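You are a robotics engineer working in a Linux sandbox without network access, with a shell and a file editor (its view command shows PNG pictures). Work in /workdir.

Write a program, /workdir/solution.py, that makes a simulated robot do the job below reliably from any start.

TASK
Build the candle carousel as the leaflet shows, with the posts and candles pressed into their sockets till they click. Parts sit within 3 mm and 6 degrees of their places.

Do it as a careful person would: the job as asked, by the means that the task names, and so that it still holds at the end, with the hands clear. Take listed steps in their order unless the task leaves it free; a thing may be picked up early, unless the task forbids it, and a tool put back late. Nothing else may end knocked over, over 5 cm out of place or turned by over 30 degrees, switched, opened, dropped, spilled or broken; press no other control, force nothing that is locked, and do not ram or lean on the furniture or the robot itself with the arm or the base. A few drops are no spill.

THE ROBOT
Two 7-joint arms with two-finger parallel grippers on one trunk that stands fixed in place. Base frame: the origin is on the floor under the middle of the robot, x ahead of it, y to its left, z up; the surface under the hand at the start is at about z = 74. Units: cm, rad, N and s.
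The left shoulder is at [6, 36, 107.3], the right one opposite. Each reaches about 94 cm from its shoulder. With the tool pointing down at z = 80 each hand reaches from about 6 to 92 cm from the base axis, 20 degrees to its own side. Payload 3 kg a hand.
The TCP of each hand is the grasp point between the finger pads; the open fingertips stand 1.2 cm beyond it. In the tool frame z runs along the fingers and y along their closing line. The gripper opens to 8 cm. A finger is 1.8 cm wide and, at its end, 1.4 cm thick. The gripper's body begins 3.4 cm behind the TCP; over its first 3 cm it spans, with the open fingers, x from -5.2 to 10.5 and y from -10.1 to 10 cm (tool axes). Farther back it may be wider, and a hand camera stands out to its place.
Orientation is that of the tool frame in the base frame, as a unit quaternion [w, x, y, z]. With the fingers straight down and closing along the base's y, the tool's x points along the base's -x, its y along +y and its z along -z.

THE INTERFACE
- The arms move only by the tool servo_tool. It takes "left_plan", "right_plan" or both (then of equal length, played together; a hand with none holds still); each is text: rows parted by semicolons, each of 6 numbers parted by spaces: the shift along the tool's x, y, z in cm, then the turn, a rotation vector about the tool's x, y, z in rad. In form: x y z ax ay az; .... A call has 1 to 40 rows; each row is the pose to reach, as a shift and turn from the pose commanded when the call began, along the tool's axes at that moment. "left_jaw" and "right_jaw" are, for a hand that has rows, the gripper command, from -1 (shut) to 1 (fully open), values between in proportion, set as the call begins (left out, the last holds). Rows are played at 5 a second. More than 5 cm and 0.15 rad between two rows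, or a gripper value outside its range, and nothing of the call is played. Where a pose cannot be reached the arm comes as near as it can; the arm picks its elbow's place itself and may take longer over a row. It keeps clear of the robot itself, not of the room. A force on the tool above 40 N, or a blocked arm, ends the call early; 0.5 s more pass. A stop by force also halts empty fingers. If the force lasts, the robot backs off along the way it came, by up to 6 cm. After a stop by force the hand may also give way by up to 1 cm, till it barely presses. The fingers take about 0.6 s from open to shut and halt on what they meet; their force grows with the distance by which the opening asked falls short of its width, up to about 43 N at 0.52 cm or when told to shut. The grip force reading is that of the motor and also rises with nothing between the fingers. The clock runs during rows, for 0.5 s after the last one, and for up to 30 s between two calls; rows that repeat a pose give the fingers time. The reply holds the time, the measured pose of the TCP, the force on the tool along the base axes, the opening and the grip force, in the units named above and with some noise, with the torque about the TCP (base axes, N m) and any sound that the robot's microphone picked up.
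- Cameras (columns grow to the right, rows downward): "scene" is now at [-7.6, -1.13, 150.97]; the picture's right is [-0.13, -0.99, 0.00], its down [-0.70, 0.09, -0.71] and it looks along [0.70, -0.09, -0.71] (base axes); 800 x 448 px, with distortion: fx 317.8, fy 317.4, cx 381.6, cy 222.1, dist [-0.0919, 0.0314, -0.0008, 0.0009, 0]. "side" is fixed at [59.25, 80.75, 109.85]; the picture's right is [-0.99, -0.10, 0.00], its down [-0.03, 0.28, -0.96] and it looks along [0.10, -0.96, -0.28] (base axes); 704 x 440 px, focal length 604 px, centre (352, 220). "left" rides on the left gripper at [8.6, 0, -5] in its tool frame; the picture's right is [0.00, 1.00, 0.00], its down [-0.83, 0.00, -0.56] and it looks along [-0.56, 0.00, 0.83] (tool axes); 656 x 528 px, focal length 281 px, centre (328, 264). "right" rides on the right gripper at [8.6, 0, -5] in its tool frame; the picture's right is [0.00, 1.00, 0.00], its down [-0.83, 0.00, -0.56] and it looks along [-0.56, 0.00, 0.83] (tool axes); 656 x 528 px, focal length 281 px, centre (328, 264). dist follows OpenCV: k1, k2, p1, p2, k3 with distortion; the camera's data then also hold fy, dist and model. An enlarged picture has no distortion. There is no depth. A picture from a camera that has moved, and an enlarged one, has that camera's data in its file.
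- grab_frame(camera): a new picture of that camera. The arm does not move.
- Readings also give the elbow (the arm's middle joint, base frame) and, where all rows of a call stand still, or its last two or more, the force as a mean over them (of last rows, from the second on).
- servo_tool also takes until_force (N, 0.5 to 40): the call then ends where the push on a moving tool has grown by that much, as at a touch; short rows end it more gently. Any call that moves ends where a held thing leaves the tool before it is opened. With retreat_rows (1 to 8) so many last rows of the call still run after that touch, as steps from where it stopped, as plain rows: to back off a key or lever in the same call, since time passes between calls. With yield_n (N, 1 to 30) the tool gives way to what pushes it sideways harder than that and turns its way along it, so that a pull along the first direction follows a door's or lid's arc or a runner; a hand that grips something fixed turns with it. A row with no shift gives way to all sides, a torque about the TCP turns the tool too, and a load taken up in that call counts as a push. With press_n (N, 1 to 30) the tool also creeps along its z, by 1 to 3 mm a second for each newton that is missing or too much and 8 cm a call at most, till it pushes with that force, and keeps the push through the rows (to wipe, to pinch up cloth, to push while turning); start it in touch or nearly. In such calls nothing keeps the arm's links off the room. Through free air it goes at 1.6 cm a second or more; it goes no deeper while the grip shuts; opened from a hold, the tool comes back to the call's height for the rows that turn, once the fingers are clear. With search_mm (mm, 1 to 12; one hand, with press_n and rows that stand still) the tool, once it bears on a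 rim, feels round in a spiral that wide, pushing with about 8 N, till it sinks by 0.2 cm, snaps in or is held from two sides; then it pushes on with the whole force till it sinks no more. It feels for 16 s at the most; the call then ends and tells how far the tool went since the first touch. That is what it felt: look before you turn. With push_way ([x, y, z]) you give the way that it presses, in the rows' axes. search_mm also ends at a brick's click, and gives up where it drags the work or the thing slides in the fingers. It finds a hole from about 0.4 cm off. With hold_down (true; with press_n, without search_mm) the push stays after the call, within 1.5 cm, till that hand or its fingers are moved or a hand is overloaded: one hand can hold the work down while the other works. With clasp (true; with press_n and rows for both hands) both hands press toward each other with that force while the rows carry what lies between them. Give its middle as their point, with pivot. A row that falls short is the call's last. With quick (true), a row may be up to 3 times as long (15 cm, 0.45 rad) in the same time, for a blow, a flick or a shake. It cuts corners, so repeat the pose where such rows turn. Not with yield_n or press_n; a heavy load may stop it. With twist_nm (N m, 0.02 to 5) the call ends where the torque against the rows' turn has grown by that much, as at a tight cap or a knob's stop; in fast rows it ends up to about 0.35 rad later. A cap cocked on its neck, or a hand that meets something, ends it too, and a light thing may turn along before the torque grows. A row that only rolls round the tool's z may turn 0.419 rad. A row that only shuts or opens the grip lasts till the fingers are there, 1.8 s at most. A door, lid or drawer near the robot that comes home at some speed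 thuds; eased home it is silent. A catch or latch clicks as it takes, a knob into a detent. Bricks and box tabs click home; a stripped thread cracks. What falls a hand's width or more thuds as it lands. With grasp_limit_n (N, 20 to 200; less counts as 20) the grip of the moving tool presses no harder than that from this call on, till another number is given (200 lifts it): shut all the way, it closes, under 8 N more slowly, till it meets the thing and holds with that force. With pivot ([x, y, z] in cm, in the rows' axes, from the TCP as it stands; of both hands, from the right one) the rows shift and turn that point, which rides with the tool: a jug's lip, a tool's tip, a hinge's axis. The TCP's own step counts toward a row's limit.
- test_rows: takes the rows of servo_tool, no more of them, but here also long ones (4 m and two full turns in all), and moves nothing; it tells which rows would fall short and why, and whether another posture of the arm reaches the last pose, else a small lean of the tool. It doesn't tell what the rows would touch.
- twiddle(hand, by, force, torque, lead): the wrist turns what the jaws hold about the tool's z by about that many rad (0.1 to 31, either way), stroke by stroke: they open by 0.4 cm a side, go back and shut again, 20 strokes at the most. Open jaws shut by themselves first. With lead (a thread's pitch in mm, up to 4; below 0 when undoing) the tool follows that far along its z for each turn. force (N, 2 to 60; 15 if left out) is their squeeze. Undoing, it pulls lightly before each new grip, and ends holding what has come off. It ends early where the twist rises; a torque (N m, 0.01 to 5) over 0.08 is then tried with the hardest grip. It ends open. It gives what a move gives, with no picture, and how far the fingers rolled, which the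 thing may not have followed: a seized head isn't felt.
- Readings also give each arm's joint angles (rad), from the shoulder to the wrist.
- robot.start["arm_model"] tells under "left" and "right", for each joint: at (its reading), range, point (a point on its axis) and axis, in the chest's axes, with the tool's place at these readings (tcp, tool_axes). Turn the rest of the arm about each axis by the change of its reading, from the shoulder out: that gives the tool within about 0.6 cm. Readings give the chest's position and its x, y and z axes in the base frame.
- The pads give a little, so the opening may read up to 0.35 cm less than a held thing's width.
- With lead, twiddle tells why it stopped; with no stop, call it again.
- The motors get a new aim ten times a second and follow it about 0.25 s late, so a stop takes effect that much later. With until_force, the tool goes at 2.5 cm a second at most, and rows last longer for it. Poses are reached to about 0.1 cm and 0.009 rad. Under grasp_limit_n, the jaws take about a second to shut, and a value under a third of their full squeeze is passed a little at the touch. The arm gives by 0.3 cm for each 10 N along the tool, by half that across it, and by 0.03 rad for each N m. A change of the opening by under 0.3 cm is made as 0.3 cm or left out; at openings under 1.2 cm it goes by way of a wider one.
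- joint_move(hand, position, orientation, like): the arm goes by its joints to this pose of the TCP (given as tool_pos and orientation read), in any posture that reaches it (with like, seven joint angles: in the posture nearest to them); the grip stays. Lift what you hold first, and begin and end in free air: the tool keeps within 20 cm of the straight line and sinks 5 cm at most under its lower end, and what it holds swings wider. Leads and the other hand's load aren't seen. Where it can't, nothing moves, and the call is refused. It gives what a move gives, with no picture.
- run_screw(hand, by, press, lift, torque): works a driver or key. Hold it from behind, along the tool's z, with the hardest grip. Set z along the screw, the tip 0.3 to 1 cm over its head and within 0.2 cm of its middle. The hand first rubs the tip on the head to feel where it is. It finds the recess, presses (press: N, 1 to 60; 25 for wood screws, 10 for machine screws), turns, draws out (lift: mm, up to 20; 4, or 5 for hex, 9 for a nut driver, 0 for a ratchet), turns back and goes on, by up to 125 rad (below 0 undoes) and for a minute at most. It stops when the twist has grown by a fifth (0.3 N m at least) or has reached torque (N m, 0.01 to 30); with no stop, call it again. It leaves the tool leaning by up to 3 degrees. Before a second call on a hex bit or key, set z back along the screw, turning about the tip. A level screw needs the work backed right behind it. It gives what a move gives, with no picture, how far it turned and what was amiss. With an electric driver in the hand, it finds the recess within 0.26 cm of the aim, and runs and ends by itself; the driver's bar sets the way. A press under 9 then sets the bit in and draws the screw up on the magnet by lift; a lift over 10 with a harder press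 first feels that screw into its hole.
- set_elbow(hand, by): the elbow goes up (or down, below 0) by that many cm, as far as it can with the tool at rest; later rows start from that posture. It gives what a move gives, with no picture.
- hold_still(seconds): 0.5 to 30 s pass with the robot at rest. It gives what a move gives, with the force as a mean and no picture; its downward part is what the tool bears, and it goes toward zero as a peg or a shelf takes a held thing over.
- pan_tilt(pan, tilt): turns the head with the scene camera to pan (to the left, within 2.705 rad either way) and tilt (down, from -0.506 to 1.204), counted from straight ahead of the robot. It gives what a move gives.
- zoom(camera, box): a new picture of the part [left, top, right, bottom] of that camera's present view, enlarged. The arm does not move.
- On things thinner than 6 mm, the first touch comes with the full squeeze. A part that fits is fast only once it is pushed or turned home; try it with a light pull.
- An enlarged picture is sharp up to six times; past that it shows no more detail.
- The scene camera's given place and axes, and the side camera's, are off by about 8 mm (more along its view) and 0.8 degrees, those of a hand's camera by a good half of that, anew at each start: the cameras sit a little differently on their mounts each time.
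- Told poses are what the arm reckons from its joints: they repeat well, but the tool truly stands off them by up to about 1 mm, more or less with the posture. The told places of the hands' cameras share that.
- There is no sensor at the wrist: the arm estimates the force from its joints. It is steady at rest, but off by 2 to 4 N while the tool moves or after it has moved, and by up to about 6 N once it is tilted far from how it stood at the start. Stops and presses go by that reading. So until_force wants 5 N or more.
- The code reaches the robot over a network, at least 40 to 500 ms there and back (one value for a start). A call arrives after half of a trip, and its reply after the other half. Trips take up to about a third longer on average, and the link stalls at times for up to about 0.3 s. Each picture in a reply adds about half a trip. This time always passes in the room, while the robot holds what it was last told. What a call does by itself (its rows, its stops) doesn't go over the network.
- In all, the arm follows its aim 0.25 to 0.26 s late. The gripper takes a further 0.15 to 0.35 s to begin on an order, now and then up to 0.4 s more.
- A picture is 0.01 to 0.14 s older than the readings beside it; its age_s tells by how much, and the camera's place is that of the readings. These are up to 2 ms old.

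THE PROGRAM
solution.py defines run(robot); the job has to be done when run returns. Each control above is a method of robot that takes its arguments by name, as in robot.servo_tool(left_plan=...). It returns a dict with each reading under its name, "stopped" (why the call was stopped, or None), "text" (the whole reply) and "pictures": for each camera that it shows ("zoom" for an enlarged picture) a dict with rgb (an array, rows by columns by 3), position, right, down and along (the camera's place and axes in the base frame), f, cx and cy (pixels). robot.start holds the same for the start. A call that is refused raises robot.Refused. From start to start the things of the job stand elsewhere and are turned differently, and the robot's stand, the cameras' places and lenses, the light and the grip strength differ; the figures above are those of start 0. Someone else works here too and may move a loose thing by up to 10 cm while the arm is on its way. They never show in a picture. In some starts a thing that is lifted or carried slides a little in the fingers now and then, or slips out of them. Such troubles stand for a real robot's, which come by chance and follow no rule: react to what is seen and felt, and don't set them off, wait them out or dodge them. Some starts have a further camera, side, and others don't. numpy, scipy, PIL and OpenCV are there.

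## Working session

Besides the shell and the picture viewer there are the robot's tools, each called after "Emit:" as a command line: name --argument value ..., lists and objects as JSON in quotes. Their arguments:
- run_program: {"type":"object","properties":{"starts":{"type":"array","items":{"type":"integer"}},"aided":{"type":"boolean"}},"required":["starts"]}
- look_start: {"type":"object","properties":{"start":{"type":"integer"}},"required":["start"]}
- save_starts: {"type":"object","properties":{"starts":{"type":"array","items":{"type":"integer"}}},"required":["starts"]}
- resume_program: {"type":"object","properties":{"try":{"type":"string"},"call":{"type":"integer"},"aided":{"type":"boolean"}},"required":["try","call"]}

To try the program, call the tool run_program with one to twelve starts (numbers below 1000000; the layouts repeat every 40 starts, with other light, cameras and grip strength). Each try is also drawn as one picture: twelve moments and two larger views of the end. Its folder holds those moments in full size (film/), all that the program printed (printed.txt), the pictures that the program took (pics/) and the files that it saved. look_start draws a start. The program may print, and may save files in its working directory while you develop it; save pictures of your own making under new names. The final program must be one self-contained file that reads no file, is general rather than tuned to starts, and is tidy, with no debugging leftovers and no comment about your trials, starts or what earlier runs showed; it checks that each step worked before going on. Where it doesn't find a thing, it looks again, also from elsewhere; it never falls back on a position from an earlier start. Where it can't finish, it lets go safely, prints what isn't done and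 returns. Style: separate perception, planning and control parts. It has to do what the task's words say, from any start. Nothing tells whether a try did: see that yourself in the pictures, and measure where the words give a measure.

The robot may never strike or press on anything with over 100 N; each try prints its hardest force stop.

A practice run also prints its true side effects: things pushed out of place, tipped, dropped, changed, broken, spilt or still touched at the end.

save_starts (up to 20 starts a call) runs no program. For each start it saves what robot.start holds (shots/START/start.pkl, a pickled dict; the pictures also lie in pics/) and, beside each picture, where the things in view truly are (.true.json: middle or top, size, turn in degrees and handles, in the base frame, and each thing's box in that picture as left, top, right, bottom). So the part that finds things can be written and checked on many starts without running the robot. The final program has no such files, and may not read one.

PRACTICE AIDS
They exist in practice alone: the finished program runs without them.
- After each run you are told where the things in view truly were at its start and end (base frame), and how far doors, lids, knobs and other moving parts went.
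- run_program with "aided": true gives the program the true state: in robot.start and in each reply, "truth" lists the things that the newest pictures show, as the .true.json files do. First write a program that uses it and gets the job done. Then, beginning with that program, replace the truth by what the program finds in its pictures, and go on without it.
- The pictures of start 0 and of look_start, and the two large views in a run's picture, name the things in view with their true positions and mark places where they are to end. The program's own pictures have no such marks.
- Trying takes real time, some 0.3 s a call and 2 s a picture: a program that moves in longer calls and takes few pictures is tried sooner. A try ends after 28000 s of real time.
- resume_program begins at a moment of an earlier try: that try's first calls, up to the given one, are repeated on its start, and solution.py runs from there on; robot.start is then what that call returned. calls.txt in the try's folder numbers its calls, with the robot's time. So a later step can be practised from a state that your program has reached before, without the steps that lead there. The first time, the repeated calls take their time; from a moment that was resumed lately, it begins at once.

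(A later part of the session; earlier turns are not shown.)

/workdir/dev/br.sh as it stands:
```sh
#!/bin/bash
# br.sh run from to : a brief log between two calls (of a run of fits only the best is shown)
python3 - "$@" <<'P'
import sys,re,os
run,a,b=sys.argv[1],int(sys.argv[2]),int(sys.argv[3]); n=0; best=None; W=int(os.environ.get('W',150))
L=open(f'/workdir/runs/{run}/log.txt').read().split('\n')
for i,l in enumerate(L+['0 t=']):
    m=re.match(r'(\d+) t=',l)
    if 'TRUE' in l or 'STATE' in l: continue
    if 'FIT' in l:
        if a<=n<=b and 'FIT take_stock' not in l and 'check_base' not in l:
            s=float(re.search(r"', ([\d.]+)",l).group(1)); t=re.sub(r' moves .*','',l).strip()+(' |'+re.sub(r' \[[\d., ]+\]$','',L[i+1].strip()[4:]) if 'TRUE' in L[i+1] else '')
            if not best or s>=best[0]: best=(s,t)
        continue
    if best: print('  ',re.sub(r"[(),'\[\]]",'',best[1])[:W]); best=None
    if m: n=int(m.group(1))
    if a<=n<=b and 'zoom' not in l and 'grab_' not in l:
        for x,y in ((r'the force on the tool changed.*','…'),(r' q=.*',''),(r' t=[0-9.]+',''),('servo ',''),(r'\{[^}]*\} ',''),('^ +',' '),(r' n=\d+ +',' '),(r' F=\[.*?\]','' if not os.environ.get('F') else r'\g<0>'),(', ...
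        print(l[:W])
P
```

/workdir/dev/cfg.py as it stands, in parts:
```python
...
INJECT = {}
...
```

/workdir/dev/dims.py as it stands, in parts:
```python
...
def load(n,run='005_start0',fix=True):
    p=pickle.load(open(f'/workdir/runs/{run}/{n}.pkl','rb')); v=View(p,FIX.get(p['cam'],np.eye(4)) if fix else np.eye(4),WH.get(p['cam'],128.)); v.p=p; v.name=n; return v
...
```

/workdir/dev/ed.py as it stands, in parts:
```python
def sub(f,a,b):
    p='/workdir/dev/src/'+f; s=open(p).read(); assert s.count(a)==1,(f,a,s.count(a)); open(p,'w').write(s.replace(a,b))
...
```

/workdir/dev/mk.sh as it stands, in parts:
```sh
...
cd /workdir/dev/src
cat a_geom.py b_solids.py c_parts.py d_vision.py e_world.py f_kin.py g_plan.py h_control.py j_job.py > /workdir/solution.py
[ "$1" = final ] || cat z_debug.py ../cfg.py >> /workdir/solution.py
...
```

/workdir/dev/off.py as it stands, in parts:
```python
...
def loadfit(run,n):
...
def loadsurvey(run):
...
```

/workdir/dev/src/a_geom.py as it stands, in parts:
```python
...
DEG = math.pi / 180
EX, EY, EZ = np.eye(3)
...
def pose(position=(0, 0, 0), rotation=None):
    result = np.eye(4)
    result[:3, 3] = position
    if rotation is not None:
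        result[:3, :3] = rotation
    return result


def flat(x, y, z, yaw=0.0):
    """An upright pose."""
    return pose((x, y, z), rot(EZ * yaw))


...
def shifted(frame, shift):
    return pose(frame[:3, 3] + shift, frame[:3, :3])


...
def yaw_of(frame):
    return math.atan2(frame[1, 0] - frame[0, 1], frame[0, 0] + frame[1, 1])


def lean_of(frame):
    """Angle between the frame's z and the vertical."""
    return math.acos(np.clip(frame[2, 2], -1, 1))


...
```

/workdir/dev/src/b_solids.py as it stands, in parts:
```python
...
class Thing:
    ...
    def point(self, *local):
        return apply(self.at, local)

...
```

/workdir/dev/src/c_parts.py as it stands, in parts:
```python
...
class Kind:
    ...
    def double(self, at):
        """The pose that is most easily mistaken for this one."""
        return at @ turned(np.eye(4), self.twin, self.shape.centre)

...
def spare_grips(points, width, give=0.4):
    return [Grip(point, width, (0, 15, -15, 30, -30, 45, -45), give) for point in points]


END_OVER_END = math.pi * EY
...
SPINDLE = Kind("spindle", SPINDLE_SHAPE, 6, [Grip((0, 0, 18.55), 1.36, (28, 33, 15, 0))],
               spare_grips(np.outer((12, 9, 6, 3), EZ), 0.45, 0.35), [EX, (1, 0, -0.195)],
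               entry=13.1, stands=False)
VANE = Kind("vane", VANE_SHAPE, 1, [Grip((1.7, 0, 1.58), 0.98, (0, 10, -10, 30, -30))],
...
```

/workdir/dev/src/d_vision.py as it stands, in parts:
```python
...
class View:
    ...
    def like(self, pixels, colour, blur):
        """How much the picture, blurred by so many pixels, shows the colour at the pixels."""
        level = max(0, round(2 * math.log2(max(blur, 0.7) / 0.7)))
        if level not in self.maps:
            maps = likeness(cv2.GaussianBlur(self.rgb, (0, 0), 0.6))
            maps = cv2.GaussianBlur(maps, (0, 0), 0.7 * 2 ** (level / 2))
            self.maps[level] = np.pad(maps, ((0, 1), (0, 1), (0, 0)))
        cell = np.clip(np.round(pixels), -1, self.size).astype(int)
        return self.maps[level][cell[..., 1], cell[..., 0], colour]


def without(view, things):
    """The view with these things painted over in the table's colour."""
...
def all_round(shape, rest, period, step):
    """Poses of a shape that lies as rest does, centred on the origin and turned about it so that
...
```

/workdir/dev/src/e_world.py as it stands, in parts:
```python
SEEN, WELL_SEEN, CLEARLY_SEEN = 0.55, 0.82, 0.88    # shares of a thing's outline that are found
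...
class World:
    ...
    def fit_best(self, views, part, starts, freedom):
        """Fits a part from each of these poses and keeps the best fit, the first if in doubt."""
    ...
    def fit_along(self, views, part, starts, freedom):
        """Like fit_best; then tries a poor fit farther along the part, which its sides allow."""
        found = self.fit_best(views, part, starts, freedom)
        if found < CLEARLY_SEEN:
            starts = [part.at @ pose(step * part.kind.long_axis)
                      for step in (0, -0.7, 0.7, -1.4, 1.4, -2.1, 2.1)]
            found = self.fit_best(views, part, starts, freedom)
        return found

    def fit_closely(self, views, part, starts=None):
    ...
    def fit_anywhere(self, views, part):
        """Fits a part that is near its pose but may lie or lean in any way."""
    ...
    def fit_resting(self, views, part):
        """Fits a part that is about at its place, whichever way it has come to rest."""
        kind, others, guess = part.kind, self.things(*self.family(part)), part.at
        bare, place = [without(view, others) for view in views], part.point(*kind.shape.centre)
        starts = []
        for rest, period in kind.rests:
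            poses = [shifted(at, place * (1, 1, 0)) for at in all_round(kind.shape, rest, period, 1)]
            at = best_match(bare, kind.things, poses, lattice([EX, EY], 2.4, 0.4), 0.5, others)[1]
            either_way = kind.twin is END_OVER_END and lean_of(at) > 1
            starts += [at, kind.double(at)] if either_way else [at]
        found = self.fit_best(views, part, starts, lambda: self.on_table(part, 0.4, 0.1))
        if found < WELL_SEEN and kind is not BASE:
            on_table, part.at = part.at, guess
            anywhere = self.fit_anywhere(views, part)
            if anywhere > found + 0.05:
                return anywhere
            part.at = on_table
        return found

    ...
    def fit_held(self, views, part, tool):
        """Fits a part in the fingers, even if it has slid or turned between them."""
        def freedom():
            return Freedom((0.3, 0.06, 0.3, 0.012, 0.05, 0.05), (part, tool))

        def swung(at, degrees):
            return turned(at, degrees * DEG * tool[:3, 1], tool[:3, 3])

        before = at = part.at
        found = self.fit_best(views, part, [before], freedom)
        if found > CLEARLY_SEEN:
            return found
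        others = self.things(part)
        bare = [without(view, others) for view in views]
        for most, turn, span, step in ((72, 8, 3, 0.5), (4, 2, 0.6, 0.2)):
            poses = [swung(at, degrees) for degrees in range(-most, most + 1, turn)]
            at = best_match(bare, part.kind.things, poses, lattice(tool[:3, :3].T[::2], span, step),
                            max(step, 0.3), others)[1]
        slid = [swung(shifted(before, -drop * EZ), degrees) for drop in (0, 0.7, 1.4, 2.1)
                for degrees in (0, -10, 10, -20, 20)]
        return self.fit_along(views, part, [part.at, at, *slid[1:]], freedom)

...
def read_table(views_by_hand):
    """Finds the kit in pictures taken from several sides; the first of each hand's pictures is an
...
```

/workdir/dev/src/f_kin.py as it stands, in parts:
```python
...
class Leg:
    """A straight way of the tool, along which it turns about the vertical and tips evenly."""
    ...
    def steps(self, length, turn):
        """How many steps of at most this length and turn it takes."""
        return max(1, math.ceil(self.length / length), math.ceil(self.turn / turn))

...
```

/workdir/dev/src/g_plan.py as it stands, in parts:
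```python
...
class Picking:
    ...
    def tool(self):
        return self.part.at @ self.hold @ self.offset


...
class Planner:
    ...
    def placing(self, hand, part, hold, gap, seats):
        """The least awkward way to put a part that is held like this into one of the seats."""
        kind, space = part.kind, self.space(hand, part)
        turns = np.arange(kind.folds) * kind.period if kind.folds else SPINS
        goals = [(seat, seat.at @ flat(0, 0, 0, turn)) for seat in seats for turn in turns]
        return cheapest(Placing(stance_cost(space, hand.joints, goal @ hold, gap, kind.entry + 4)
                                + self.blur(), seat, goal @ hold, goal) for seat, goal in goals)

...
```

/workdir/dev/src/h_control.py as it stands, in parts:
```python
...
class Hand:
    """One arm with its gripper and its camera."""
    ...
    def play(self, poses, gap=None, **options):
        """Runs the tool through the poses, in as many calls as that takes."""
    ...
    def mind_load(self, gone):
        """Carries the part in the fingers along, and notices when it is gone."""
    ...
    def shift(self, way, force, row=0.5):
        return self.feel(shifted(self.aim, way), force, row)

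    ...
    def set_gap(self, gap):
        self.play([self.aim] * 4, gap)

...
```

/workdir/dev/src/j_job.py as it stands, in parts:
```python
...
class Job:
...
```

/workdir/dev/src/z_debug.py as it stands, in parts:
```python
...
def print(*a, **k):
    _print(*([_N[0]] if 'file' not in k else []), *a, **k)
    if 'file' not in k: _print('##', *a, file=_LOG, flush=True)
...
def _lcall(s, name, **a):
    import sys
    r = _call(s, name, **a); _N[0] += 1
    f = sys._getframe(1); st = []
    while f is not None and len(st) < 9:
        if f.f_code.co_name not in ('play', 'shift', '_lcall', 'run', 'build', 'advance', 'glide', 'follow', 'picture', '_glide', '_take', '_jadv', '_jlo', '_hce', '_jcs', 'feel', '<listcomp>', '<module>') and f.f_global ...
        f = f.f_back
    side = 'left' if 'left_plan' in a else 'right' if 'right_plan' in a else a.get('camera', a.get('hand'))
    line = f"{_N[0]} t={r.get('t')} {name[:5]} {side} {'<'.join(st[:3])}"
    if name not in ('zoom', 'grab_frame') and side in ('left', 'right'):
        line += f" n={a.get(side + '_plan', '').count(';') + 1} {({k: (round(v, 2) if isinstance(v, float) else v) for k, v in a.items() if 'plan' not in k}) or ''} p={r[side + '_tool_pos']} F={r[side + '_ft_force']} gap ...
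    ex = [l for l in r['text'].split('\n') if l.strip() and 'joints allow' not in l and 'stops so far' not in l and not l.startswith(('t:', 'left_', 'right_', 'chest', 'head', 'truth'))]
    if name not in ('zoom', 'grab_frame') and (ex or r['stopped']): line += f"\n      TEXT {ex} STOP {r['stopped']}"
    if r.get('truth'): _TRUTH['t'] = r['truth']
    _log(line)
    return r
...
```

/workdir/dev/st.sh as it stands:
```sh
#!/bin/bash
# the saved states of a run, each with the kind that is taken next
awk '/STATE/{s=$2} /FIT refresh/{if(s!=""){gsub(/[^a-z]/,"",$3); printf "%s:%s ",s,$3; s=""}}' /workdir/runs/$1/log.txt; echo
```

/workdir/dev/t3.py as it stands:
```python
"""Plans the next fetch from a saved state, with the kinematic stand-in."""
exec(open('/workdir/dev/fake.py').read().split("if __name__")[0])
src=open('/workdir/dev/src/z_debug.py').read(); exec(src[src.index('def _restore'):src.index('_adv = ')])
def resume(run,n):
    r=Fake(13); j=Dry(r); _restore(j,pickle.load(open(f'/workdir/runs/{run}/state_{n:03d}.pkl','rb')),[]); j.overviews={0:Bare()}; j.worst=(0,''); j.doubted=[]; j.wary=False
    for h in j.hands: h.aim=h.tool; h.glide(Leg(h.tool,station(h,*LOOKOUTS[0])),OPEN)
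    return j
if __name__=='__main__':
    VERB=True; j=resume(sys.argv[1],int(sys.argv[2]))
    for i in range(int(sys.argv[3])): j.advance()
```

```bash
cd /workdir/runs; ls -la 026_start57 026_start59; cat 026_start57/printed.txt | tail; tail -n 3 026_start57/log.txt | cut -c1-200; tail -n 2 026_start57/calls.txt; free -m; nproc; cat /sys/fs/cgroup/memory.max /sys/fs/cgroup/memory.peak /sys/fs/cgroup/memory.events 2>/dev/null; dmesg 2>/dev/null | tail -5; cat ../dev/fake.py | head -60; df -h /workdir | tail -1
```

```text
026_start57:
total 5464
drwxr-xr-x  4 agent agent    4096 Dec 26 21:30 .
drwxr-xr-x 72 agent agent    4096 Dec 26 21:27 ..
-rw-r--r--  1 agent agent     616 Jan  1  1970 calls.txt
drwxr-xr-x  2 agent agent    4096 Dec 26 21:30 film
-rw-r--r--  1 agent agent 1343490 Jan  1  1970 film.png
-rw-r--r--  1 agent agent    2750 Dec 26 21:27 log.txt
drwxr-xr-x  2 agent agent    4096 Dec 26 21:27 pics
-rw-r--r--  1 agent agent       0 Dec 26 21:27 printed.txt
-rw-r--r--  1 agent agent  129317 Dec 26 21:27 solution.py
-rw-r--r--  1 agent agent 4089992 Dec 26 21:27 start.pkl

026_start59:
total 5460
drwxr-xr-x  4 agent agent    4096 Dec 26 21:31 .
drwxr-xr-x 72 agent agent    4096 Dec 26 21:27 ..
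-rw-r--r--  1 agent agent     616 Jan  1  1970 calls.txt
drwxr-xr-x  2 agent agent    4096 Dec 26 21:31 film
-rw-r--r--  1 agent agent 1340459 Jan  1  1970 film.png
-rw-r--r--  1 agent agent    2718 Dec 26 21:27 log.txt
drwxr-xr-x  2 agent agent    4096 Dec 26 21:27 pics
-rw-r--r--  1 agent agent       0 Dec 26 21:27 printed.txt
-rw-r--r--  1 agent agent  129317 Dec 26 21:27 solution.py
-rw-r--r--  1 agent agent 4089977 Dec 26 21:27 start.pkl
28 t=61.5 servo right go<survey n=14 {'right_jaw': 1.0} p=[59.04, -7.97, 102.01] F=[-1.1, -1.1, 2.1] gap=8.01 q=[-0.   0.2  0.6  1.9 -0.2  1.  -2.2]
29 t=None grab_ right survey
30 t=68.7 servo right go<survey n=30 {'right_jaw': 1.0} p=[60.03, -45.98, 103.91] F=[-0.8, 1.5, -1.4] gap=8.01 q=[-0.3  0.   0.1  2.1 -0.   1.  -0.2]
29 61.8 s grab_frame
30 68.7 s servo_tool
               total        used        free      shared  buff/cache   available
Mem:            3984         364        2886          13         976        3620
Swap:              0           0           0
2
"""Dry run of the planning with a kinematic stand-in for the robot; perception is skipped."""
exec(open('/workdir/dev/off.py').read())
class Fake:
    class Refused(Exception): pass
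    def __init__(s,n):
        s.start=pickle.load(open(f'/workdir/shots/{n}/start.pkl','rb')); s.r=dict(s.start); s.n=0; s.rows=0
        chest=pose(s.start["chest position"],np.array(s.start["chest axes"]).T)
        s.ch={h:Chain(s.start['arm_model'][h],chest) for h in('left','right')}; s.q={h:np.array(s.start[h+'_joint angles']) for h in s.ch}
        s.T={h:s.ch[h].forward(s.q[h])[0] for h in s.ch}; s.upd(); s.start=dict(s.r); s.minslack=9; s.maxsw=0
    def upd(s):
        for h in s.ch:
            x,y,z,w=Rotation.from_matrix(s.T[h][:3,:3]).as_quat(); s.r[h+'_tool_pos']=s.T[h][:3,3].copy(); s.r[h+'_orientation']=[w,x,y,z]; s.r[h+'_joint angles']=s.q[h].copy()
    def servo_tool(s,**a):
        s.n+=1
        for h in s.ch:
            if h+'_plan' in a:
                T0=s.T[h]; prev=T0
                for row in a[h+'_plan'].split(';'):
                    v=np.array(row.split(),float); T=T0@pose(v[:3],rot(v[3:])); s.rows+=1
                    assert math.dist(T[:3,3],prev[:3,3])<5 and np.linalg.norm(rotvec(T@inv(prev)))<.15; prev=T
                    q=s.ch[h].follow(T,s.q[h]); sl=s.ch[h].slack(q); s.minslack=min(s.minslack,sl)
                    if sl<0: print('   !! limit',h,T[:3,3],q); break
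                    s.q[h]=q; s.T[h]=T; s.maxsw=max(s.maxsw,abs(q[2]))
                if h+'_jaw' in a: s.r[h+'_finger_gap']=(a[h+'_jaw']+1)*4 or s.width
        s.upd(); return dict(s.r,stopped=None,text='click')
    def set_elbow(s,hand,by):
        q=s.q[hand].copy()
        for i in range(30):
            q[2]*=.85; q=s.ch[hand].follow(s.T[hand],q)
        s.q[hand]=q; s.upd(); return dict(s.r,stopped=None,text='')
    width=0
def truthworld(n):
    T=[]
    for f in glob.glob(f'/workdir/shots/{n}/pics/*.true.json'):
        for t in json.load(open(f))['things']:
            if not any(x['name']==t['name'] and x['centre']==t['centre'] for x in T): T.append(t)
    w=World()
    for k in(BASE,TURNTABLE,CROSSBAR,TREE):
        w.parts+=[Part(k,flat(*t['centre'][:2],TABLE,t['yaw']*DEG)) for t in T if k.name in t['name']]
    for r,at in zip(RACKS,(flat(89,18.5,74,math.pi/2),flat(75,-33.5,74),flat(78.5,32,74))):
        b=Thing(r.shape,at); w.racks.append(b); w.parts+=[Part(k,at@s,b) for k,s in r.slots]
    return w
class Bare:
    def project(s,p): return p,None
    def like(s,p,c,b): return (p[:,0]>53.8)*1.
hd=lambda T:round(yaw_of(T@inv(pose(rotation=tool_axes(0))))/DEG)
class Dry(Job):
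    def survey(s):
        s.world=s.planner.world=truthworld(s.n); s.overviews={0:Bare()}; s.world.stages=leaflet(s.world)
        for h in s.hands: h.glide(Leg(h.tool,station(h,*REST)),OPEN)
    def refresh(s,hand,part): return 0
    def take_stock(s): raise RuntimeError('trouble')
    def check_base(s,*a): pass
    def measure_hold(s,*a): return 0
    def line_up(s,hand,seat): hand.feel(seat.nearest(hand.load.at)@flat(0,0,seat.kind.entry+HOVER)@hand.hold,7)
    def lower(s,hand,seat,h,row): hand.shift((h-seat.error(hand.load.at)[1])*EZ,7); hand.link.clicks+=1; return True
    def check_seated(s,*a): pass
    def inspect(s):
        for h in s.hands: s.travel(h,station(h,*INSPECTION),OPEN)
        s.inspected=True
/dev/vda        252G   13G   69G  16% /
```

```bash
cd /workdir/dev; cat > t7.py <<'E'
exec(open('/workdir/dev/off.py').read())
import resource
m=lambda: resource.getrusage(resource.RUSAGE_SELF).ru_maxrss//1024
print('import',m())
V=loadsurvey(sys.argv[1]); print('views',m()); t=time.process_time()
w,f,miss=read_table(V); print('peak',m(),'cpu',time.process_time()-t,miss,[sorted(v.maps) for vs in V for v in vs][:4])
for p in w.parts[:1]+w.parts[-4:]: print(p.kind.name,p.middle,round(yaw_of(p.at)/DEG,1))
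E
python3 t7.py 026_start57; cat ed.py
```

```text
import 85
views 150
peak 504 cpu 12.639023675999999 [] [[2, 3, 4, 5], [2, 3, 4, 5], [], [2, 3, 4]]
base [80.12 -8.97 75.81] 76.0
crossbar [ 60.82 -10.23  74.58] 67.6
turntable [65.06 17.08 75.47] 116.9
tree [78.99 21.64 77.08] 0.0
tree [78.68 11.87 77.06] 3.4
def sub(f,a,b):
    p='/workdir/dev/src/'+f; s=open(p).read(); assert s.count(a)==1,(f,a,s.count(a)); open(p,'w').write(s.replace(a,b))
def between(f,a,z,b):
    """replace from a up to (not including) z"""
    p='/workdir/dev/src/'+f; s=open(p).read(); assert s.count(a)==1,(f,a,s.count(a)); i=s.index(a); j=s.index(z,i+1); open(p,'w').write(s[:i]+b+s[j:])
```

```bash
cd /workdir/dev; python3 - <<'E'
from ed import *
sub('d_vision.py','self.maps[level] = np.pad(maps, ((0, 1), (0, 1), (0, 0)))','self.maps[level] = np.pad((255 * maps).round().astype(np.uint8), ((0, 1), (0, 1), (0, 0)))')
sub('d_vision.py','''            self.maps[level] = np.pad((255 * maps).round().astype(np.uint8), ((0, 1), (0, 1), (0, 0)))
''','''            maps = (255 * maps).round().astype(np.uint8)
            self.maps[level] = np.pad(maps, ((0, 1), (0, 1), (0, 0)))
''')
sub('d_vision.py','return self.maps[level][cell[..., 1], cell[..., 0], colour]','return self.maps[level][cell[..., 1], cell[..., 0], colour] / np.float32(255)')
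E
python3 t7.py 026_start57; F=1 W=190 ./br.sh 026_start86 488 532; grep -E "LOWER|CENTRE" ../runs/026_start86/log.txt | tail -8
```

```text
import 85
views 150
peak 267 cpu 12.267237906 [] [[2, 3, 4, 5], [2, 3, 4, 5], [], [2, 3, 4]]
base [80.12 -8.97 75.81] 76.0
crossbar [ 60.82 -10.23  74.58] 67.6
turntable [65.06 17.08 75.47] 116.9
tree [78.99 21.64 77.08] 0.0
tree [78.68 11.87 77.06] 3.4
488 right pick<_pick<fetch p=[64.05 -35.43 81.44] F=[-0.3 -1.2 -1.0] gap=0.92
489 left watch<attend<deliver p=[73.47 11.3 119.2] F=[-0.7 0.7 1.1] gap=8.0
491 right travel<deliver<forward p=[64.11 -35.44 100.54] F=[-0.1 -1.0 -0.6] gap=0.92
492 right travel<deliver<forward p=[65.01 -4.93 100.42] F=[-0.7 -0.1 0.3] gap=0.92
   FIT fit_held vane 0.91 64.26 -7.75 99.31 -103.8 1.4 | vane 64.3 -7.8 99.3 -104.0 1
495 right line_up<deliver<forward p=[65.06 -4.89 98.28] F=[0.3 0.1 0.2] gap=0.92
   FIT line_up vane 0.9 64.27 -7.75 97.21 -103.7 1.2 spindle 0.85 65.79 -1.21 87.46 76.3 0.6 vane 0.63 59.26 -3.08 94.99 -163.3 3.4 vane 0.81 70.76 -5.82 94.98 -43.6 3.4 vane 0.71 60.83 3.56 94
498 right line_up<deliver<forward p=[65.03 -4.92 98.24] F=[1.0 -0.1 0.4] gap=0.92
499 right deliver<forward p=[65.02 -4.85 97.86] F=[0.4 -0.1 1.5] gap=0.92
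500 right centre<deliver<forward p=[65.02 -4.85 97.88] F=[0.6 0.0 1.4] gap=0.92
501 right centre<deliver<forward p=[64.94 -4.92 97.82] F=[-0.1 0.1 1.5] gap=0.92
502 right centre<deliver<forward p=[64.95 -4.92 97.83] F=[0.0 0.0 1.4] gap=0.92
503 right centre<deliver<forward p=[65.04 -4.86 97.86] F=[0.1 -0.3 0.9] gap=0.92
 CENTRE vane [0.04 0.02] 4 [0.06 0.01]
504 right lower<<genexpr><insert p=[65.07 -4.85 97.63] F=[-0.1 -0.5 1.8] gap=0.92
 TEXT ["stopped in row 6 (right hand): …
505 right lower<<genexpr><insert p=[65.06 -4.84 97.05] F=[-0.4 -0.3 2.2] gap=0.92
 TEXT ["stopped in row 10 (right hand): …
506 right wiggle<lower<<genexpr> p=[65.12 -4.67 96.97] F=[0.5 -0.8 9.0] gap=0.92
 TEXT ['the right tool went since the first touch: [0.07 0.1 -0.08]'] STOP None
507 right lower<<genexpr><insert p=[65.12 -4.58 96.98] F=[0.1 -0.3 1.8] gap=0.92
 TEXT ["stopped in row 6 (right hand): …
 LOWER vane [0.06 0.03 1.49 0.11 0.01] [0.15 0.31 0.62 0.32 0.01]
508 right insert<deliver<forward p=[65.0 -4.71 98.2] F=[0.1 -0.9 -0.5] gap=0.92
## the vane does not go in
509 right back_off<take_stock p=[65.01 -4.63 103.19] F=[-0.4 -0.5 0.1] gap=0.92
510 right rest<back_off<take_stock p=[59.43 -45.88 104.21] F=[-2.4 -0.2 0.0] gap=0.92
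511 right rest<back_off<take_stock p=[60.02 -46.03 104.03] F=[-2.0 0.1 -0.5] gap=0.92
512 left travel<take_stock p=[62.98 18.07 105.97] F=[-0.8 -1.5 2.8] gap=8.0
514 left watch<attend<deliver p=[65.05 13.46 119.22] F=[0.2 -0.1 0.9] gap=8.0
516 right travel<deliver<forward p=[64.88 -4.83 104.0] F=[-0.9 -1.4 -0.5] gap=0.92
517 right travel<deliver<forward p=[64.87 -4.91 100.3] F=[-0.7 -0.6 0.3] gap=0.92
   FIT fit_held vane 0.91 64.16 -7.55 98.62 -103.5 13.3 | vane 64.2 -7.6 98.6 -104.0 14
## the vane has shifted in the fingers
520 left watch<attend<deliver p=[65.14 18.38 114.43] F=[-0.1 -1.0 1.2] gap=8.0
522 right travel<deliver<forward p=[64.92 -4.8 100.26] F=[-0.7 -0.6 -0.2] gap=0.92
523 right travel<deliver<forward p=[64.85 -4.72 100.12] F=[-1.3 -1.2 0.2] gap=0.92
   FIT fit_held vane 0.89 64.08 -7.71 99.24 -103.5 0.8 | vane 64.1 -7.7 99.1 -104.0 0
526 right line_up<deliver<forward p=[64.85 -4.76 98.05] F=[-0.4 -1.5 1.1] gap=0.92
   FIT line_up vane 0.86 64.04 -7.74 97.12 -103.5 0.1 spindle 0.89 65.77 -1.21 87.49 75.1 0.4 vane 0.78 59.2 -2.97 95.01 -164.5 3.5 vane 0.73 70.63 -5.95 95.0 -44.8 3.5 vane 0.77 60.89 3.64 94.
529 right line_up<deliver<forward p=[64.85 -4.76 98.08] F=[-1.1 -0.5 0.1] gap=0.92
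530 right deliver<forward p=[64.85 -4.73 97.65] F=[-1.2 -0.7 0.2] gap=0.92
531 right centre<deliver<forward p=[64.97 -4.75 97.65] F=[-0.9 -0.6 0.7] gap=0.92
532 right centre<deliver<forward p=[64.97 -4.75 97.66] F=[-0.9 -0.6 0.5] gap=0.92
   CENTRE vane [ 0.08 -0.  ] 1 [-0.03 -0.  ]
   LOWER vane [-0.02  0.01  1.49  0.24 -0.11] [ 0.04  0.05 -0.06  0.22 -0.12]
   CENTRE vane [0.04 0.05] 4 [-0.01 -0.02]
   LOWER vane [ 0.01 -0.01  1.51  0.29 -0.25] [ 0.03  0.01  0.04  0.18 -0.25]
   CENTRE vane [0.04 0.02] 4 [0.06 0.01]
   LOWER vane [0.06 0.03 1.49 0.11 0.01] [0.15 0.31 0.62 0.32 0.01]
   CENTRE vane [-0.06  0.01] 4 [-0.05 -0.02]
   LOWER vane [-0.05 -0.01  1.47  0.07 -0.05] [ 0.02  0.    0.04  0.07 -0.05]
```

```bash
cd /workdir/dev; W=170 ./br.sh 026_start40 311 326; echo; W=170 ./br.sh 026_start58 325 338
```

```text
311 left travel<take_hold<pick p=[64.54 -9.78 94.32] gap=2.73
312 left travel<take_hold<pick p=[60.09 39.98 94.26] gap=3.72
313 left travel<take_hold<pick p=[60.06 39.93 81.49] gap=3.72
   FIT refresh crossbar 0.97 60.08 39.99 74.61 90.2 0.0 | crossbar 60.0 40.0 74.6 -90.0 0
315 left take_hold<pick<_pick p=[60.03 39.94 80.46] gap=3.72
316 left take_hold<pick<_pick p=[60.1 39.94 75.43] gap=3.72
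317 left set_gap<grasp<take_hold p=[60.09 39.95 75.43] gap=2.16
318 left pick<_pick<fetch p=[60.09 39.99 76.77] gap=0.0
 TEXT ['stopped in row 3 (left hand): the held thing left the tool; the commanded pose is now the measured one'] STOP stopped in row 3 (left hand): the held thing left th
## the crossbar slipped out of the fingers
319 left back_off<take_stock p=[60.08 39.97 81.77] gap=0.0
320 right travel<take_stock p=[63.0 -17.89 106.0] gap=8.01
321 left travel<take_stock p=[63.01 17.98 106.03] gap=7.98
   FIT fit_resting crossbar 0.86 59.93 39.97 74.64 90.3 0.0 | crossbar 59.9 40.0 74.6 -90.0 0
326 right watch<attend<fetch p=[66.42 -25.9 104.49] gap=8.01

325 right take_hold<pick<_pick p=[76.01 -58.05 75.38] gap=3.67
326 right set_gap<grasp<take_hold p=[76.02 -58.04 75.4] gap=2.16
327 right pick<_pick<fetch p=[76.11 -58.01 76.72] gap=2.16
328 left watch<attend<deliver p=[78.1 19.94 104.74] gap=8.01
330 right travel<deliver<forward p=[76.01 -58.05 95.47] gap=2.16
331 right travel<deliver<forward p=[73.03 -40.6 95.41] gap=0.0
 TEXT ['heard: thud' 'stopped in row 8 (right hand): the held thing left the tool; the commanded pose is now the measured one'] STOP stopped in row 8 (right hand): the he
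## the crossbar slipped out of the fingers
332 right back_off<take_stock p=[73.01 -40.65 100.46] gap=0.0
333 left travel<take_stock p=[63.07 17.96 106.05] gap=8.01
334 right travel<take_stock p=[63.06 -18.0 106.04] gap=8.01
   FIT fit_resting crossbar 0.97 72.99 -50.96 74.59 -1.6 0.0 | crossbar 72.8 -50.8 74.6 178.0 0
```

```bash
cd /workdir/dev; cat t4.py; for r in 47 48 49; do echo == $r; cat ../runs/024_start$r/printed.txt | cut -c1-120 | uniq -f1 | tail -8; ./st.sh 024_start$r | tail -c 300; done
```

```text
exec(open("/workdir/dev/t3.py").read().split("\nif __name__")[0])
VERB=True
import traceback
j=resume(sys.argv[1],int(sys.argv[2])); print([(p.kind.name,p.middle,p.at[2,:3]) for p in j.world.parts if not p.host and p.kind is not BASE])
for i in range(int(sys.argv[3])):
    try: j.advance()
    except Trouble as e: print('TROUBLE',e); traceback.print_exc(limit=-3); break
== 47
64 the turntable slipped out of the fingers
132 INJECT drop tree [81.8 27.3 80.9] gap 0.0
132 the tree slipped out of the fingers
331 INJECT drop candle [86.6 32.6 85.7] gap 0.0
331 the candle slipped out of the fingers
341 neither hand can take the candle to its place
371 Not done: 1 x candle, 1 x crossbar, 1 x spindle, 6 x vane
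371 calls 371 real 327 cpu 58
30:crossbar 43:base 52:turntable 71:turntable 93:tree 118:tree 139:tree 170:post 201:post 228:candle 260:candle 291:candle 318:candle 
== 48
221 there is no free way for the left arm
426 INJECT drop crossbar [ 73.9 -58.8  78.6] gap 0.0
426 the crossbar slipped out of the fingers
470 INJECT drop spindle [89.3 11.6 92.8] gap 0.0
470 the spindle slipped out of the fingers
521 not found: spindle
873 Not done: 1 x spindle, 6 x vane
873 calls 873 real 1584 cpu 852
30:crossbar 43:base 53:turntable 71:turntable 93:tree 111:tree 154:tree 186:post 213:post 266:post 293:candle 322:candle 353:candle 384:candle 412:crossbar 433:crossbar 459:spindle 
== 49
64 INJECT drop turntable [63.  16.1 81.1] gap 0.0
64 the turntable slipped out of the fingers
157 INJECT drop post [89.2 18.7 91.9] gap 0.0
157 the post slipped out of the fingers
167 neither hand can take the post to its place
197 Not done: 2 x post, 4 x candle, 1 x crossbar, 1 x spindle, 6 x vane
197 calls 197 real 192 cpu 50
30:crossbar 43:base 53:turntable 71:turntable 95:tree 119:tree 144:post 
```

```bash
cd /workdir/dev; cat t3.py; ls ../runs/024_start47/state_3* ../runs/024_start49/state_1*; python3 - <<'E'
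import cv2,glob,numpy as np
a=[cv2.imread(sorted(glob.glob(f'/workdir/runs/024_start{r}/fit_*.jpg'))[-1]) for r in (47,49)]
print([sorted(glob.glob(f'/workdir/runs/024_start{r}/fit_*.jpg'))[-8:] for r in (47,49)])
E
```

```text
"""Plans the next fetch from a saved state, with the kinematic stand-in."""
exec(open('/workdir/dev/fake.py').read().split("if __name__")[0])
src=open('/workdir/dev/src/z_debug.py').read(); exec(src[src.index('def _restore'):src.index('_adv = ')])
def resume(run,n):
    r=Fake(13); j=Dry(r); _restore(j,pickle.load(open(f'/workdir/runs/{run}/state_{n:03d}.pkl','rb')),[]); j.overviews={0:Bare()}; j.worst=(0,''); j.doubted=[]; j.wary=False
    for h in j.hands: h.aim=h.tool; h.glide(Leg(h.tool,station(h,*LOOKOUTS[0])),OPEN)
    return j
if __name__=='__main__':
    VERB=True; j=resume(sys.argv[1],int(sys.argv[2]))
    for i in range(int(sys.argv[3])): j.advance()
../runs/024_start47/state_318.pkl
../runs/024_start47/state_331.pkl
../runs/024_start47/state_341.pkl
../runs/024_start47/state_345.pkl
../runs/024_start47/state_349.pkl
../runs/024_start47/state_353.pkl
../runs/024_start47/state_357.pkl
../runs/024_start47/state_361.pkl
../runs/024_start47/state_365.pkl
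../runs/024_start47/state_369.pkl
../runs/024_start49/state_119.pkl
../runs/024_start49/state_144.pkl
../runs/024_start49/state_157.pkl
../runs/024_start49/state_167.pkl
../runs/024_start49/state_171.pkl
../runs/024_start49/state_175.pkl
../runs/024_start49/state_179.pkl
../runs/024_start49/state_183.pkl
../runs/024_start49/state_187.pkl
../runs/024_start49/state_191.pkl
../runs/024_start49/state_195.pkl
[['/workdir/runs/024_start47/fit_341.jpg', '/workdir/runs/024_start47/fit_345.jpg', '/workdir/runs/024_start47/fit_349.jpg', '/workdir/runs/024_start47/fit_353.jpg', '/workdir/runs/024_start47/fit_357.jpg', '/workdir/runs/024_start47/fit_361.jpg', '/workdir/runs/024_start47/fit_365.jpg', '/workdir/runs/024_start47/fit_369.jpg'], ['/workdir/runs/024_start49/fit_167.jpg', '/workdir/runs/024_start49/fit_171.jpg', '/workdir/runs/024_start49/fit_175.jpg', '/workdir/runs/024_start49/fit_179.jpg', '/workdir/runs/024_start49/fit_183.jpg', '/workdir/runs/024_start49/fit_187.jpg', '/workdir/runs/024_start49/fit_191.jpg', '/workdir/runs/024_start49/fit_195.jpg']]
```

```bash
cd /workdir/dev; W=200 ./br.sh 024_start47 334 342; W=200 ./br.sh 024_start49 160 168;  python3 t4.py 024_start47 341 0; python3 - <<'E'
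import cv2,glob,numpy as np
def last(r,n):
    f=[f for f in sorted(glob.glob(f'/workdir/runs/024_start{r}/fit_*.jpg')) if int(f[-7:-4])<=n]; return [cv2.imread(x) for x in f[-2:]]
a=last(47,341)[-1:]+last(49,167)[-1:]
cv2.imwrite('/workdir/view/a.png',np.vstack(a))
E
```

```text
334 left travel<take_stock p=[86.6 32.56 106.0] gap=0.0
335 left travel<take_stock p=[62.95 18.05 105.99] gap=7.94
   FIT search candle 0.02 86.8 31.99 78.65 -0.0 0.1 | candle 67.0 7.7 79.5 32.0 0
   FIT fit_resting candle 0.97 85.05 26.05 74.64 51.6 90.0 | candle 67.0 7.7 79.5 32.0 0
## neither hand can take the candle to its place
342 right travel<take_stock p=[63.0 -17.95 106.07] gap=7.96
160 left travel<take_stock p=[89.15 18.69 105.96] gap=0.0
161 left travel<take_stock p=[63.03 18.11 106.03] gap=8.0
   FIT search post 0.04 89.02 19.18 82.4 90.5 0.2 | post 88.7 22.1 85.6 89.0 23
   FIT fit_along post 0.85 88.7 21.35 84.3 -164.7 157.7 | post 88.7 22.1 85.6 89.0 23
## neither hand can take the post to its place
168 right travel<take_stock p=[63.01 -18.05 106.04] gap=8.0
[('candle', array([85.05, 26.05, 74.64]), array([ 1.,  0., -0.])), ('crossbar', array([62.02, 39.97, 74.61]), array([ 0., -0.,  1.]))]
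```

View /workdir/view/a.png

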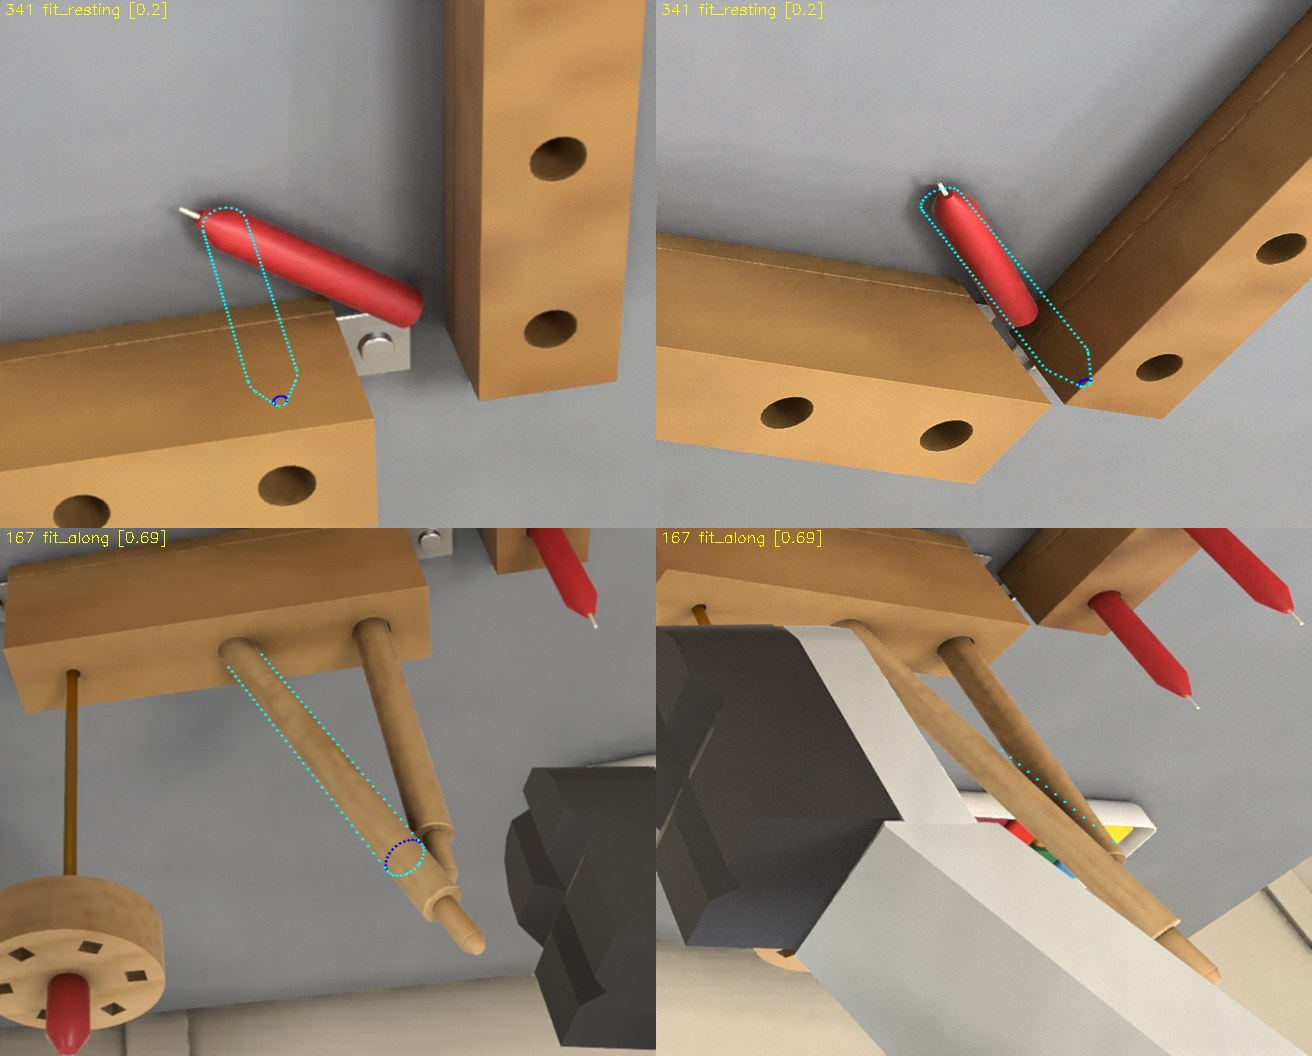

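```bash
cd /workdir/dev; W=170 ./br.sh 024_start48 470 490; ls ../runs/024_start48/film; python3 - <<'E'
import cv2,glob,numpy as np
f=sorted(glob.glob('/workdir/runs/024_start48/pics/*.png'),key=lambda s:int(s.split('/')[-1].split('_')[0]))
print(len(f),f[-6:])
g=[x for x in f if 'zoom' not in x][-8:]
im=[cv2.imread(x) for x in g[:4]]
cv2.imwrite('/workdir/view/a.png',np.vstack([np.hstack(im[:2]),np.hstack(im[2:])]))
E
```

```text
470 left set_gap<_pick<fetch p=[89.5 11.4 101.84] gap=0.0
## INJECT drop spindle [89.3 11.6 92.8] gap 0.0
## the spindle slipped out of the fingers
471 left back_off<take_stock p=[89.48 11.42 106.88] gap=0.0
472 left travel<take_stock p=[63.05 18.03 106.08] gap=8.01
473 right travel<take_stock p=[63.03 -17.97 106.04] gap=7.98
   FIT search spindle 0.02 88.93 12.56 84.3 90.6 0.2 | spindle 72.1 -11.4 81.8 96.0 143
   FIT fit_along spindle 0.3 67.25 -20.88 79.95 51.9 106.1 | spindle 72.1 -11.4 81.8 96.0 143
   FIT fit_resting spindle 0.27 67.56 -9.46 77.13 -54.6 90.0 | spindle 72.1 -11.4 81.8 96.0 143
   FIT fit_along spindle 0.31 67.18 -20.89 80.01 56.8 105.6 | spindle 72.1 -11.4 81.8 96.0 143
   FIT fit_along spindle 0.31 67.22 -20.85 79.94 59.2 106.0 | spindle 72.1 -11.4 81.8 96.0 143
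486 right travel<take_stock p=[68.03 -19.0 106.01] gap=7.98
487 left travel<take_stock p=[68.01 19.04 106.0] gap=8.01
00_0s.png
01_66s.png
02_134s.png
03_187s.png
04_299s.png
05_466s.png
06_717s.png
07_941s.png
08_1180s.png
09_1395s.png
10_1728s.png
11_2110s.png
470 ['/workdir/runs/024_start48/pics/931_zoom.png', '/workdir/runs/024_start48/pics/932_zoom.png', '/workdir/runs/024_start48/pics/933_zoom.png', '/workdir/runs/024_start48/pics/934_zoom.png', '/workdir/runs/024_start48/pics/935_zoom.png', '/workdir/runs/024_start48/pics/936_zoom.png']
```

View /workdir/view/a.png

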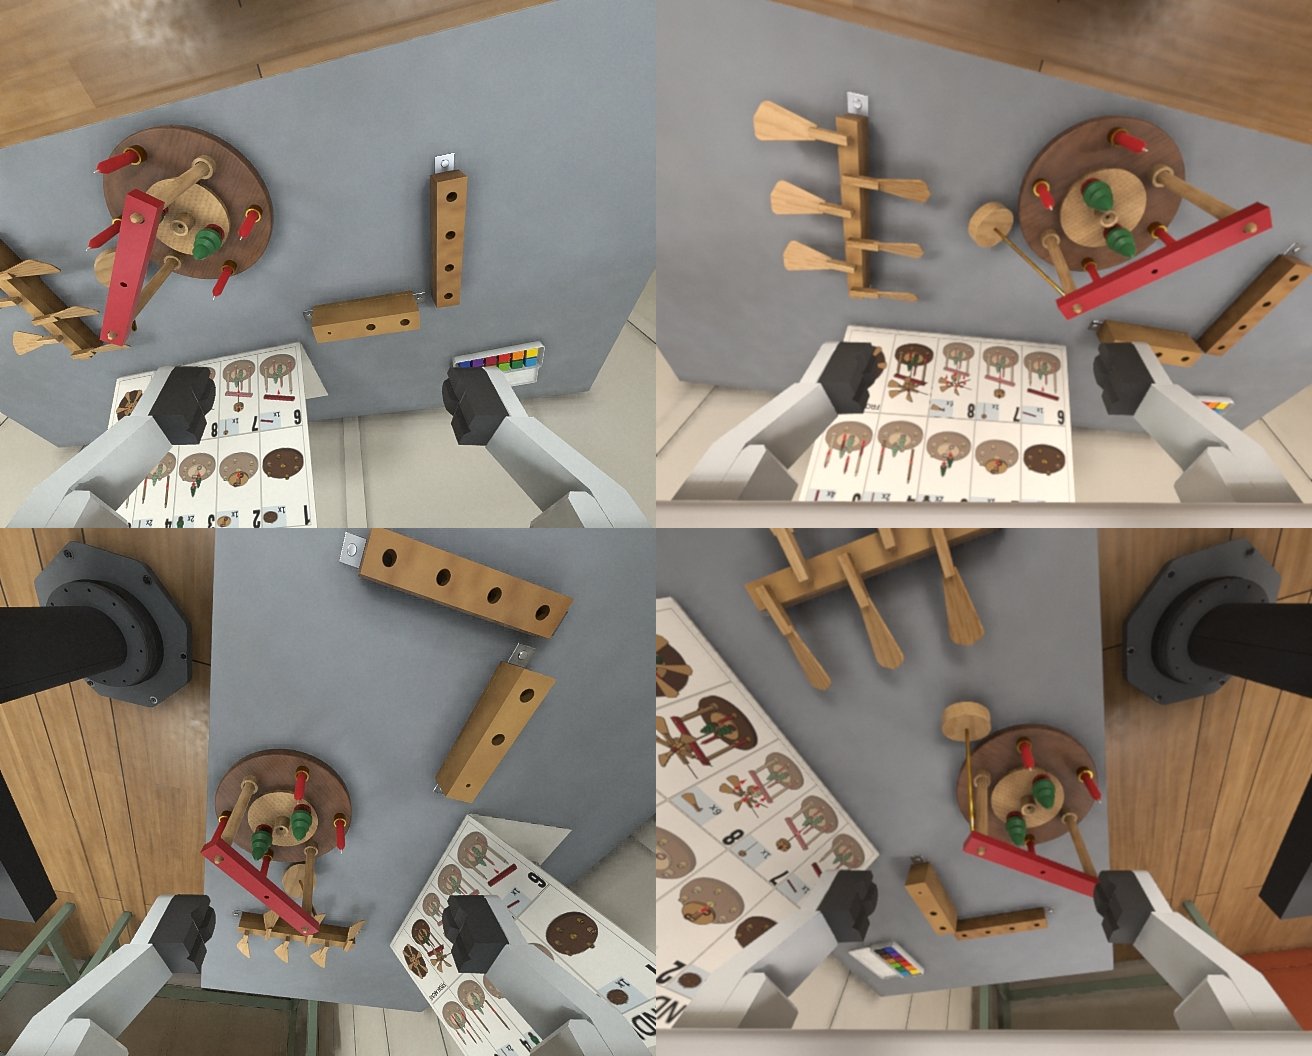

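```bash
cd /workdir/dev; python3 - <<'E'
from ed import *
sub('c_parts.py','''               spare_grips(np.outer((12, 9, 6, 3), EZ), 0.45, 0.35), [EX, (1, 0, -0.195)],
               entry=13.1, stands=False)''','''               spare_grips(np.outer((12, 9, 6, 3), EZ), 0.45, 0.35),
               [EX, (1, 0, -0.195), (0.6, 0, 0.8)], entry=13.1, stands=False)''')
sub('e_world.py','''        """Like fit_best; then tries a poor fit farther along the part, which its sides allow."""
        found = self.fit_best(views, part, starts, freedom)
        if found < CLEARLY_SEEN:
            starts = [part.at @ pose(step * part.kind.long_axis)
                      for step in (0, -0.7, 0.7, -1.4, 1.4, -2.1, 2.1)]
''','''        """Like fit_best; then tries a poor fit farther along the part, which its sides allow."""
        found, kind = self.fit_best(views, part, starts, freedom), part.kind
        if found < CLEARLY_SEEN:
            either_way = kind.twin is END_OVER_END and not part.held
            starts = [at @ pose(step * kind.long_axis)
                      for at in ([part.at, kind.double(part.at)] if either_way else [part.at])
                      for step in (0, -0.7, 0.7, -1.4, 1.4, -2.1, 2.1)]
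''')
sub('e_world.py','''            poses = [shifted(at, place * (1, 1, 0)) for at in all_round(kind.shape, rest, period, 1)]
''','''            poses = [shifted(at, place) for at in all_round(kind.shape, rest, period, 1)]
''')
sub('e_world.py','''        bare, place = [without(view, others) for view in views], part.point(*kind.shape.centre)
''','''        bare = [without(view, others) for view in views]
        place = part.point(*kind.shape.centre) * (1, 1, 0)
''')
E
cat >> src/z_debug.py <<'E'

_pk1 = Job.pick
def _pick1(s, p, seats):
    h = p.hand; h._drop = None; k = p.part.kind.name
    prob = INJECT.get('any', {}).get(k, 0)
    if _RNG.random() < prob and seats[0].guides and not getattr(p.part, '_dropped', 0) and not any(getattr(q, '_dropped', 0) and not q.seat for q in s.world.parts):
        h._drop = (p.part, _RNG.uniform(*INJECT.get('when', (0, 1))))
    h._t0 = None
    _pk1(s, p, seats)
    h._t0 = h.tool[:3, 3]; h._goal = p.placing.tool[:3, 3] if p.placing else h._t0
Job.pick = _pick1
_gl1 = Hand.glide
def _glide1(s, leg, gap=None):
    d = getattr(s, '_drop', None)
    if d and s.load is d[0] and s._t0 is not None:
        u = d[1]; level = np.linalg.norm(leg.shift[:2]) > 4
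        share = u / .25 if u < .25 and not level else (u - .25) / .65 if .25 <= u < .9 and level else None
        if u >= .9 and level: _gl1(s, leg, gap); leg = Leg(s.tool, shifted(s.tool, -0.1 * EZ)); share = 0.5
        if share is not None:
            s._drop = None; part = s.load; part._dropped = 1
            n = leg.steps(3.0, 0.093); sh = np.arange(1, n + 1) / n; P = [leg.at(x * x * (3 - 2 * x)) for x in sh]; i = int(share * n)
            if i: s.play(P[:i])
            s.load = None; s.play((P[i:] + [P[-1]] * 4)[:4], s.grip.width + 1.4); s.set_gap(0); s.load = part
            s.load.at = s.tool @ inv(s.hold); print('INJECT drop', part.kind.name, np.round(part.middle, 1), 'gap', s.gap); s.mind_load(True)
    return _gl1(s, leg, gap)
Hand.glide = _glide1
E
sed -i "s/'_glide', '_take'/'_glide', '_glide1', '_pick1', '_pick', '_take'/" src/z_debug.py
cat > t2.py <<'E'
exec(open('/workdir/dev/off.py').read())
w,V,T,d=loadfit('024_start49',167); p=T[0]
p.at=flat(89,19.3,74.8); t=time.time(); print(w.fit_anywhere(V,p),p.middle,lean_of(p.at)/DEG,time.time()-t)
E
python3 t2.py
```

```text
0.912331820698917 [88.82 22.01 85.7 ] 22.3906875725114 1.233046293258667
```

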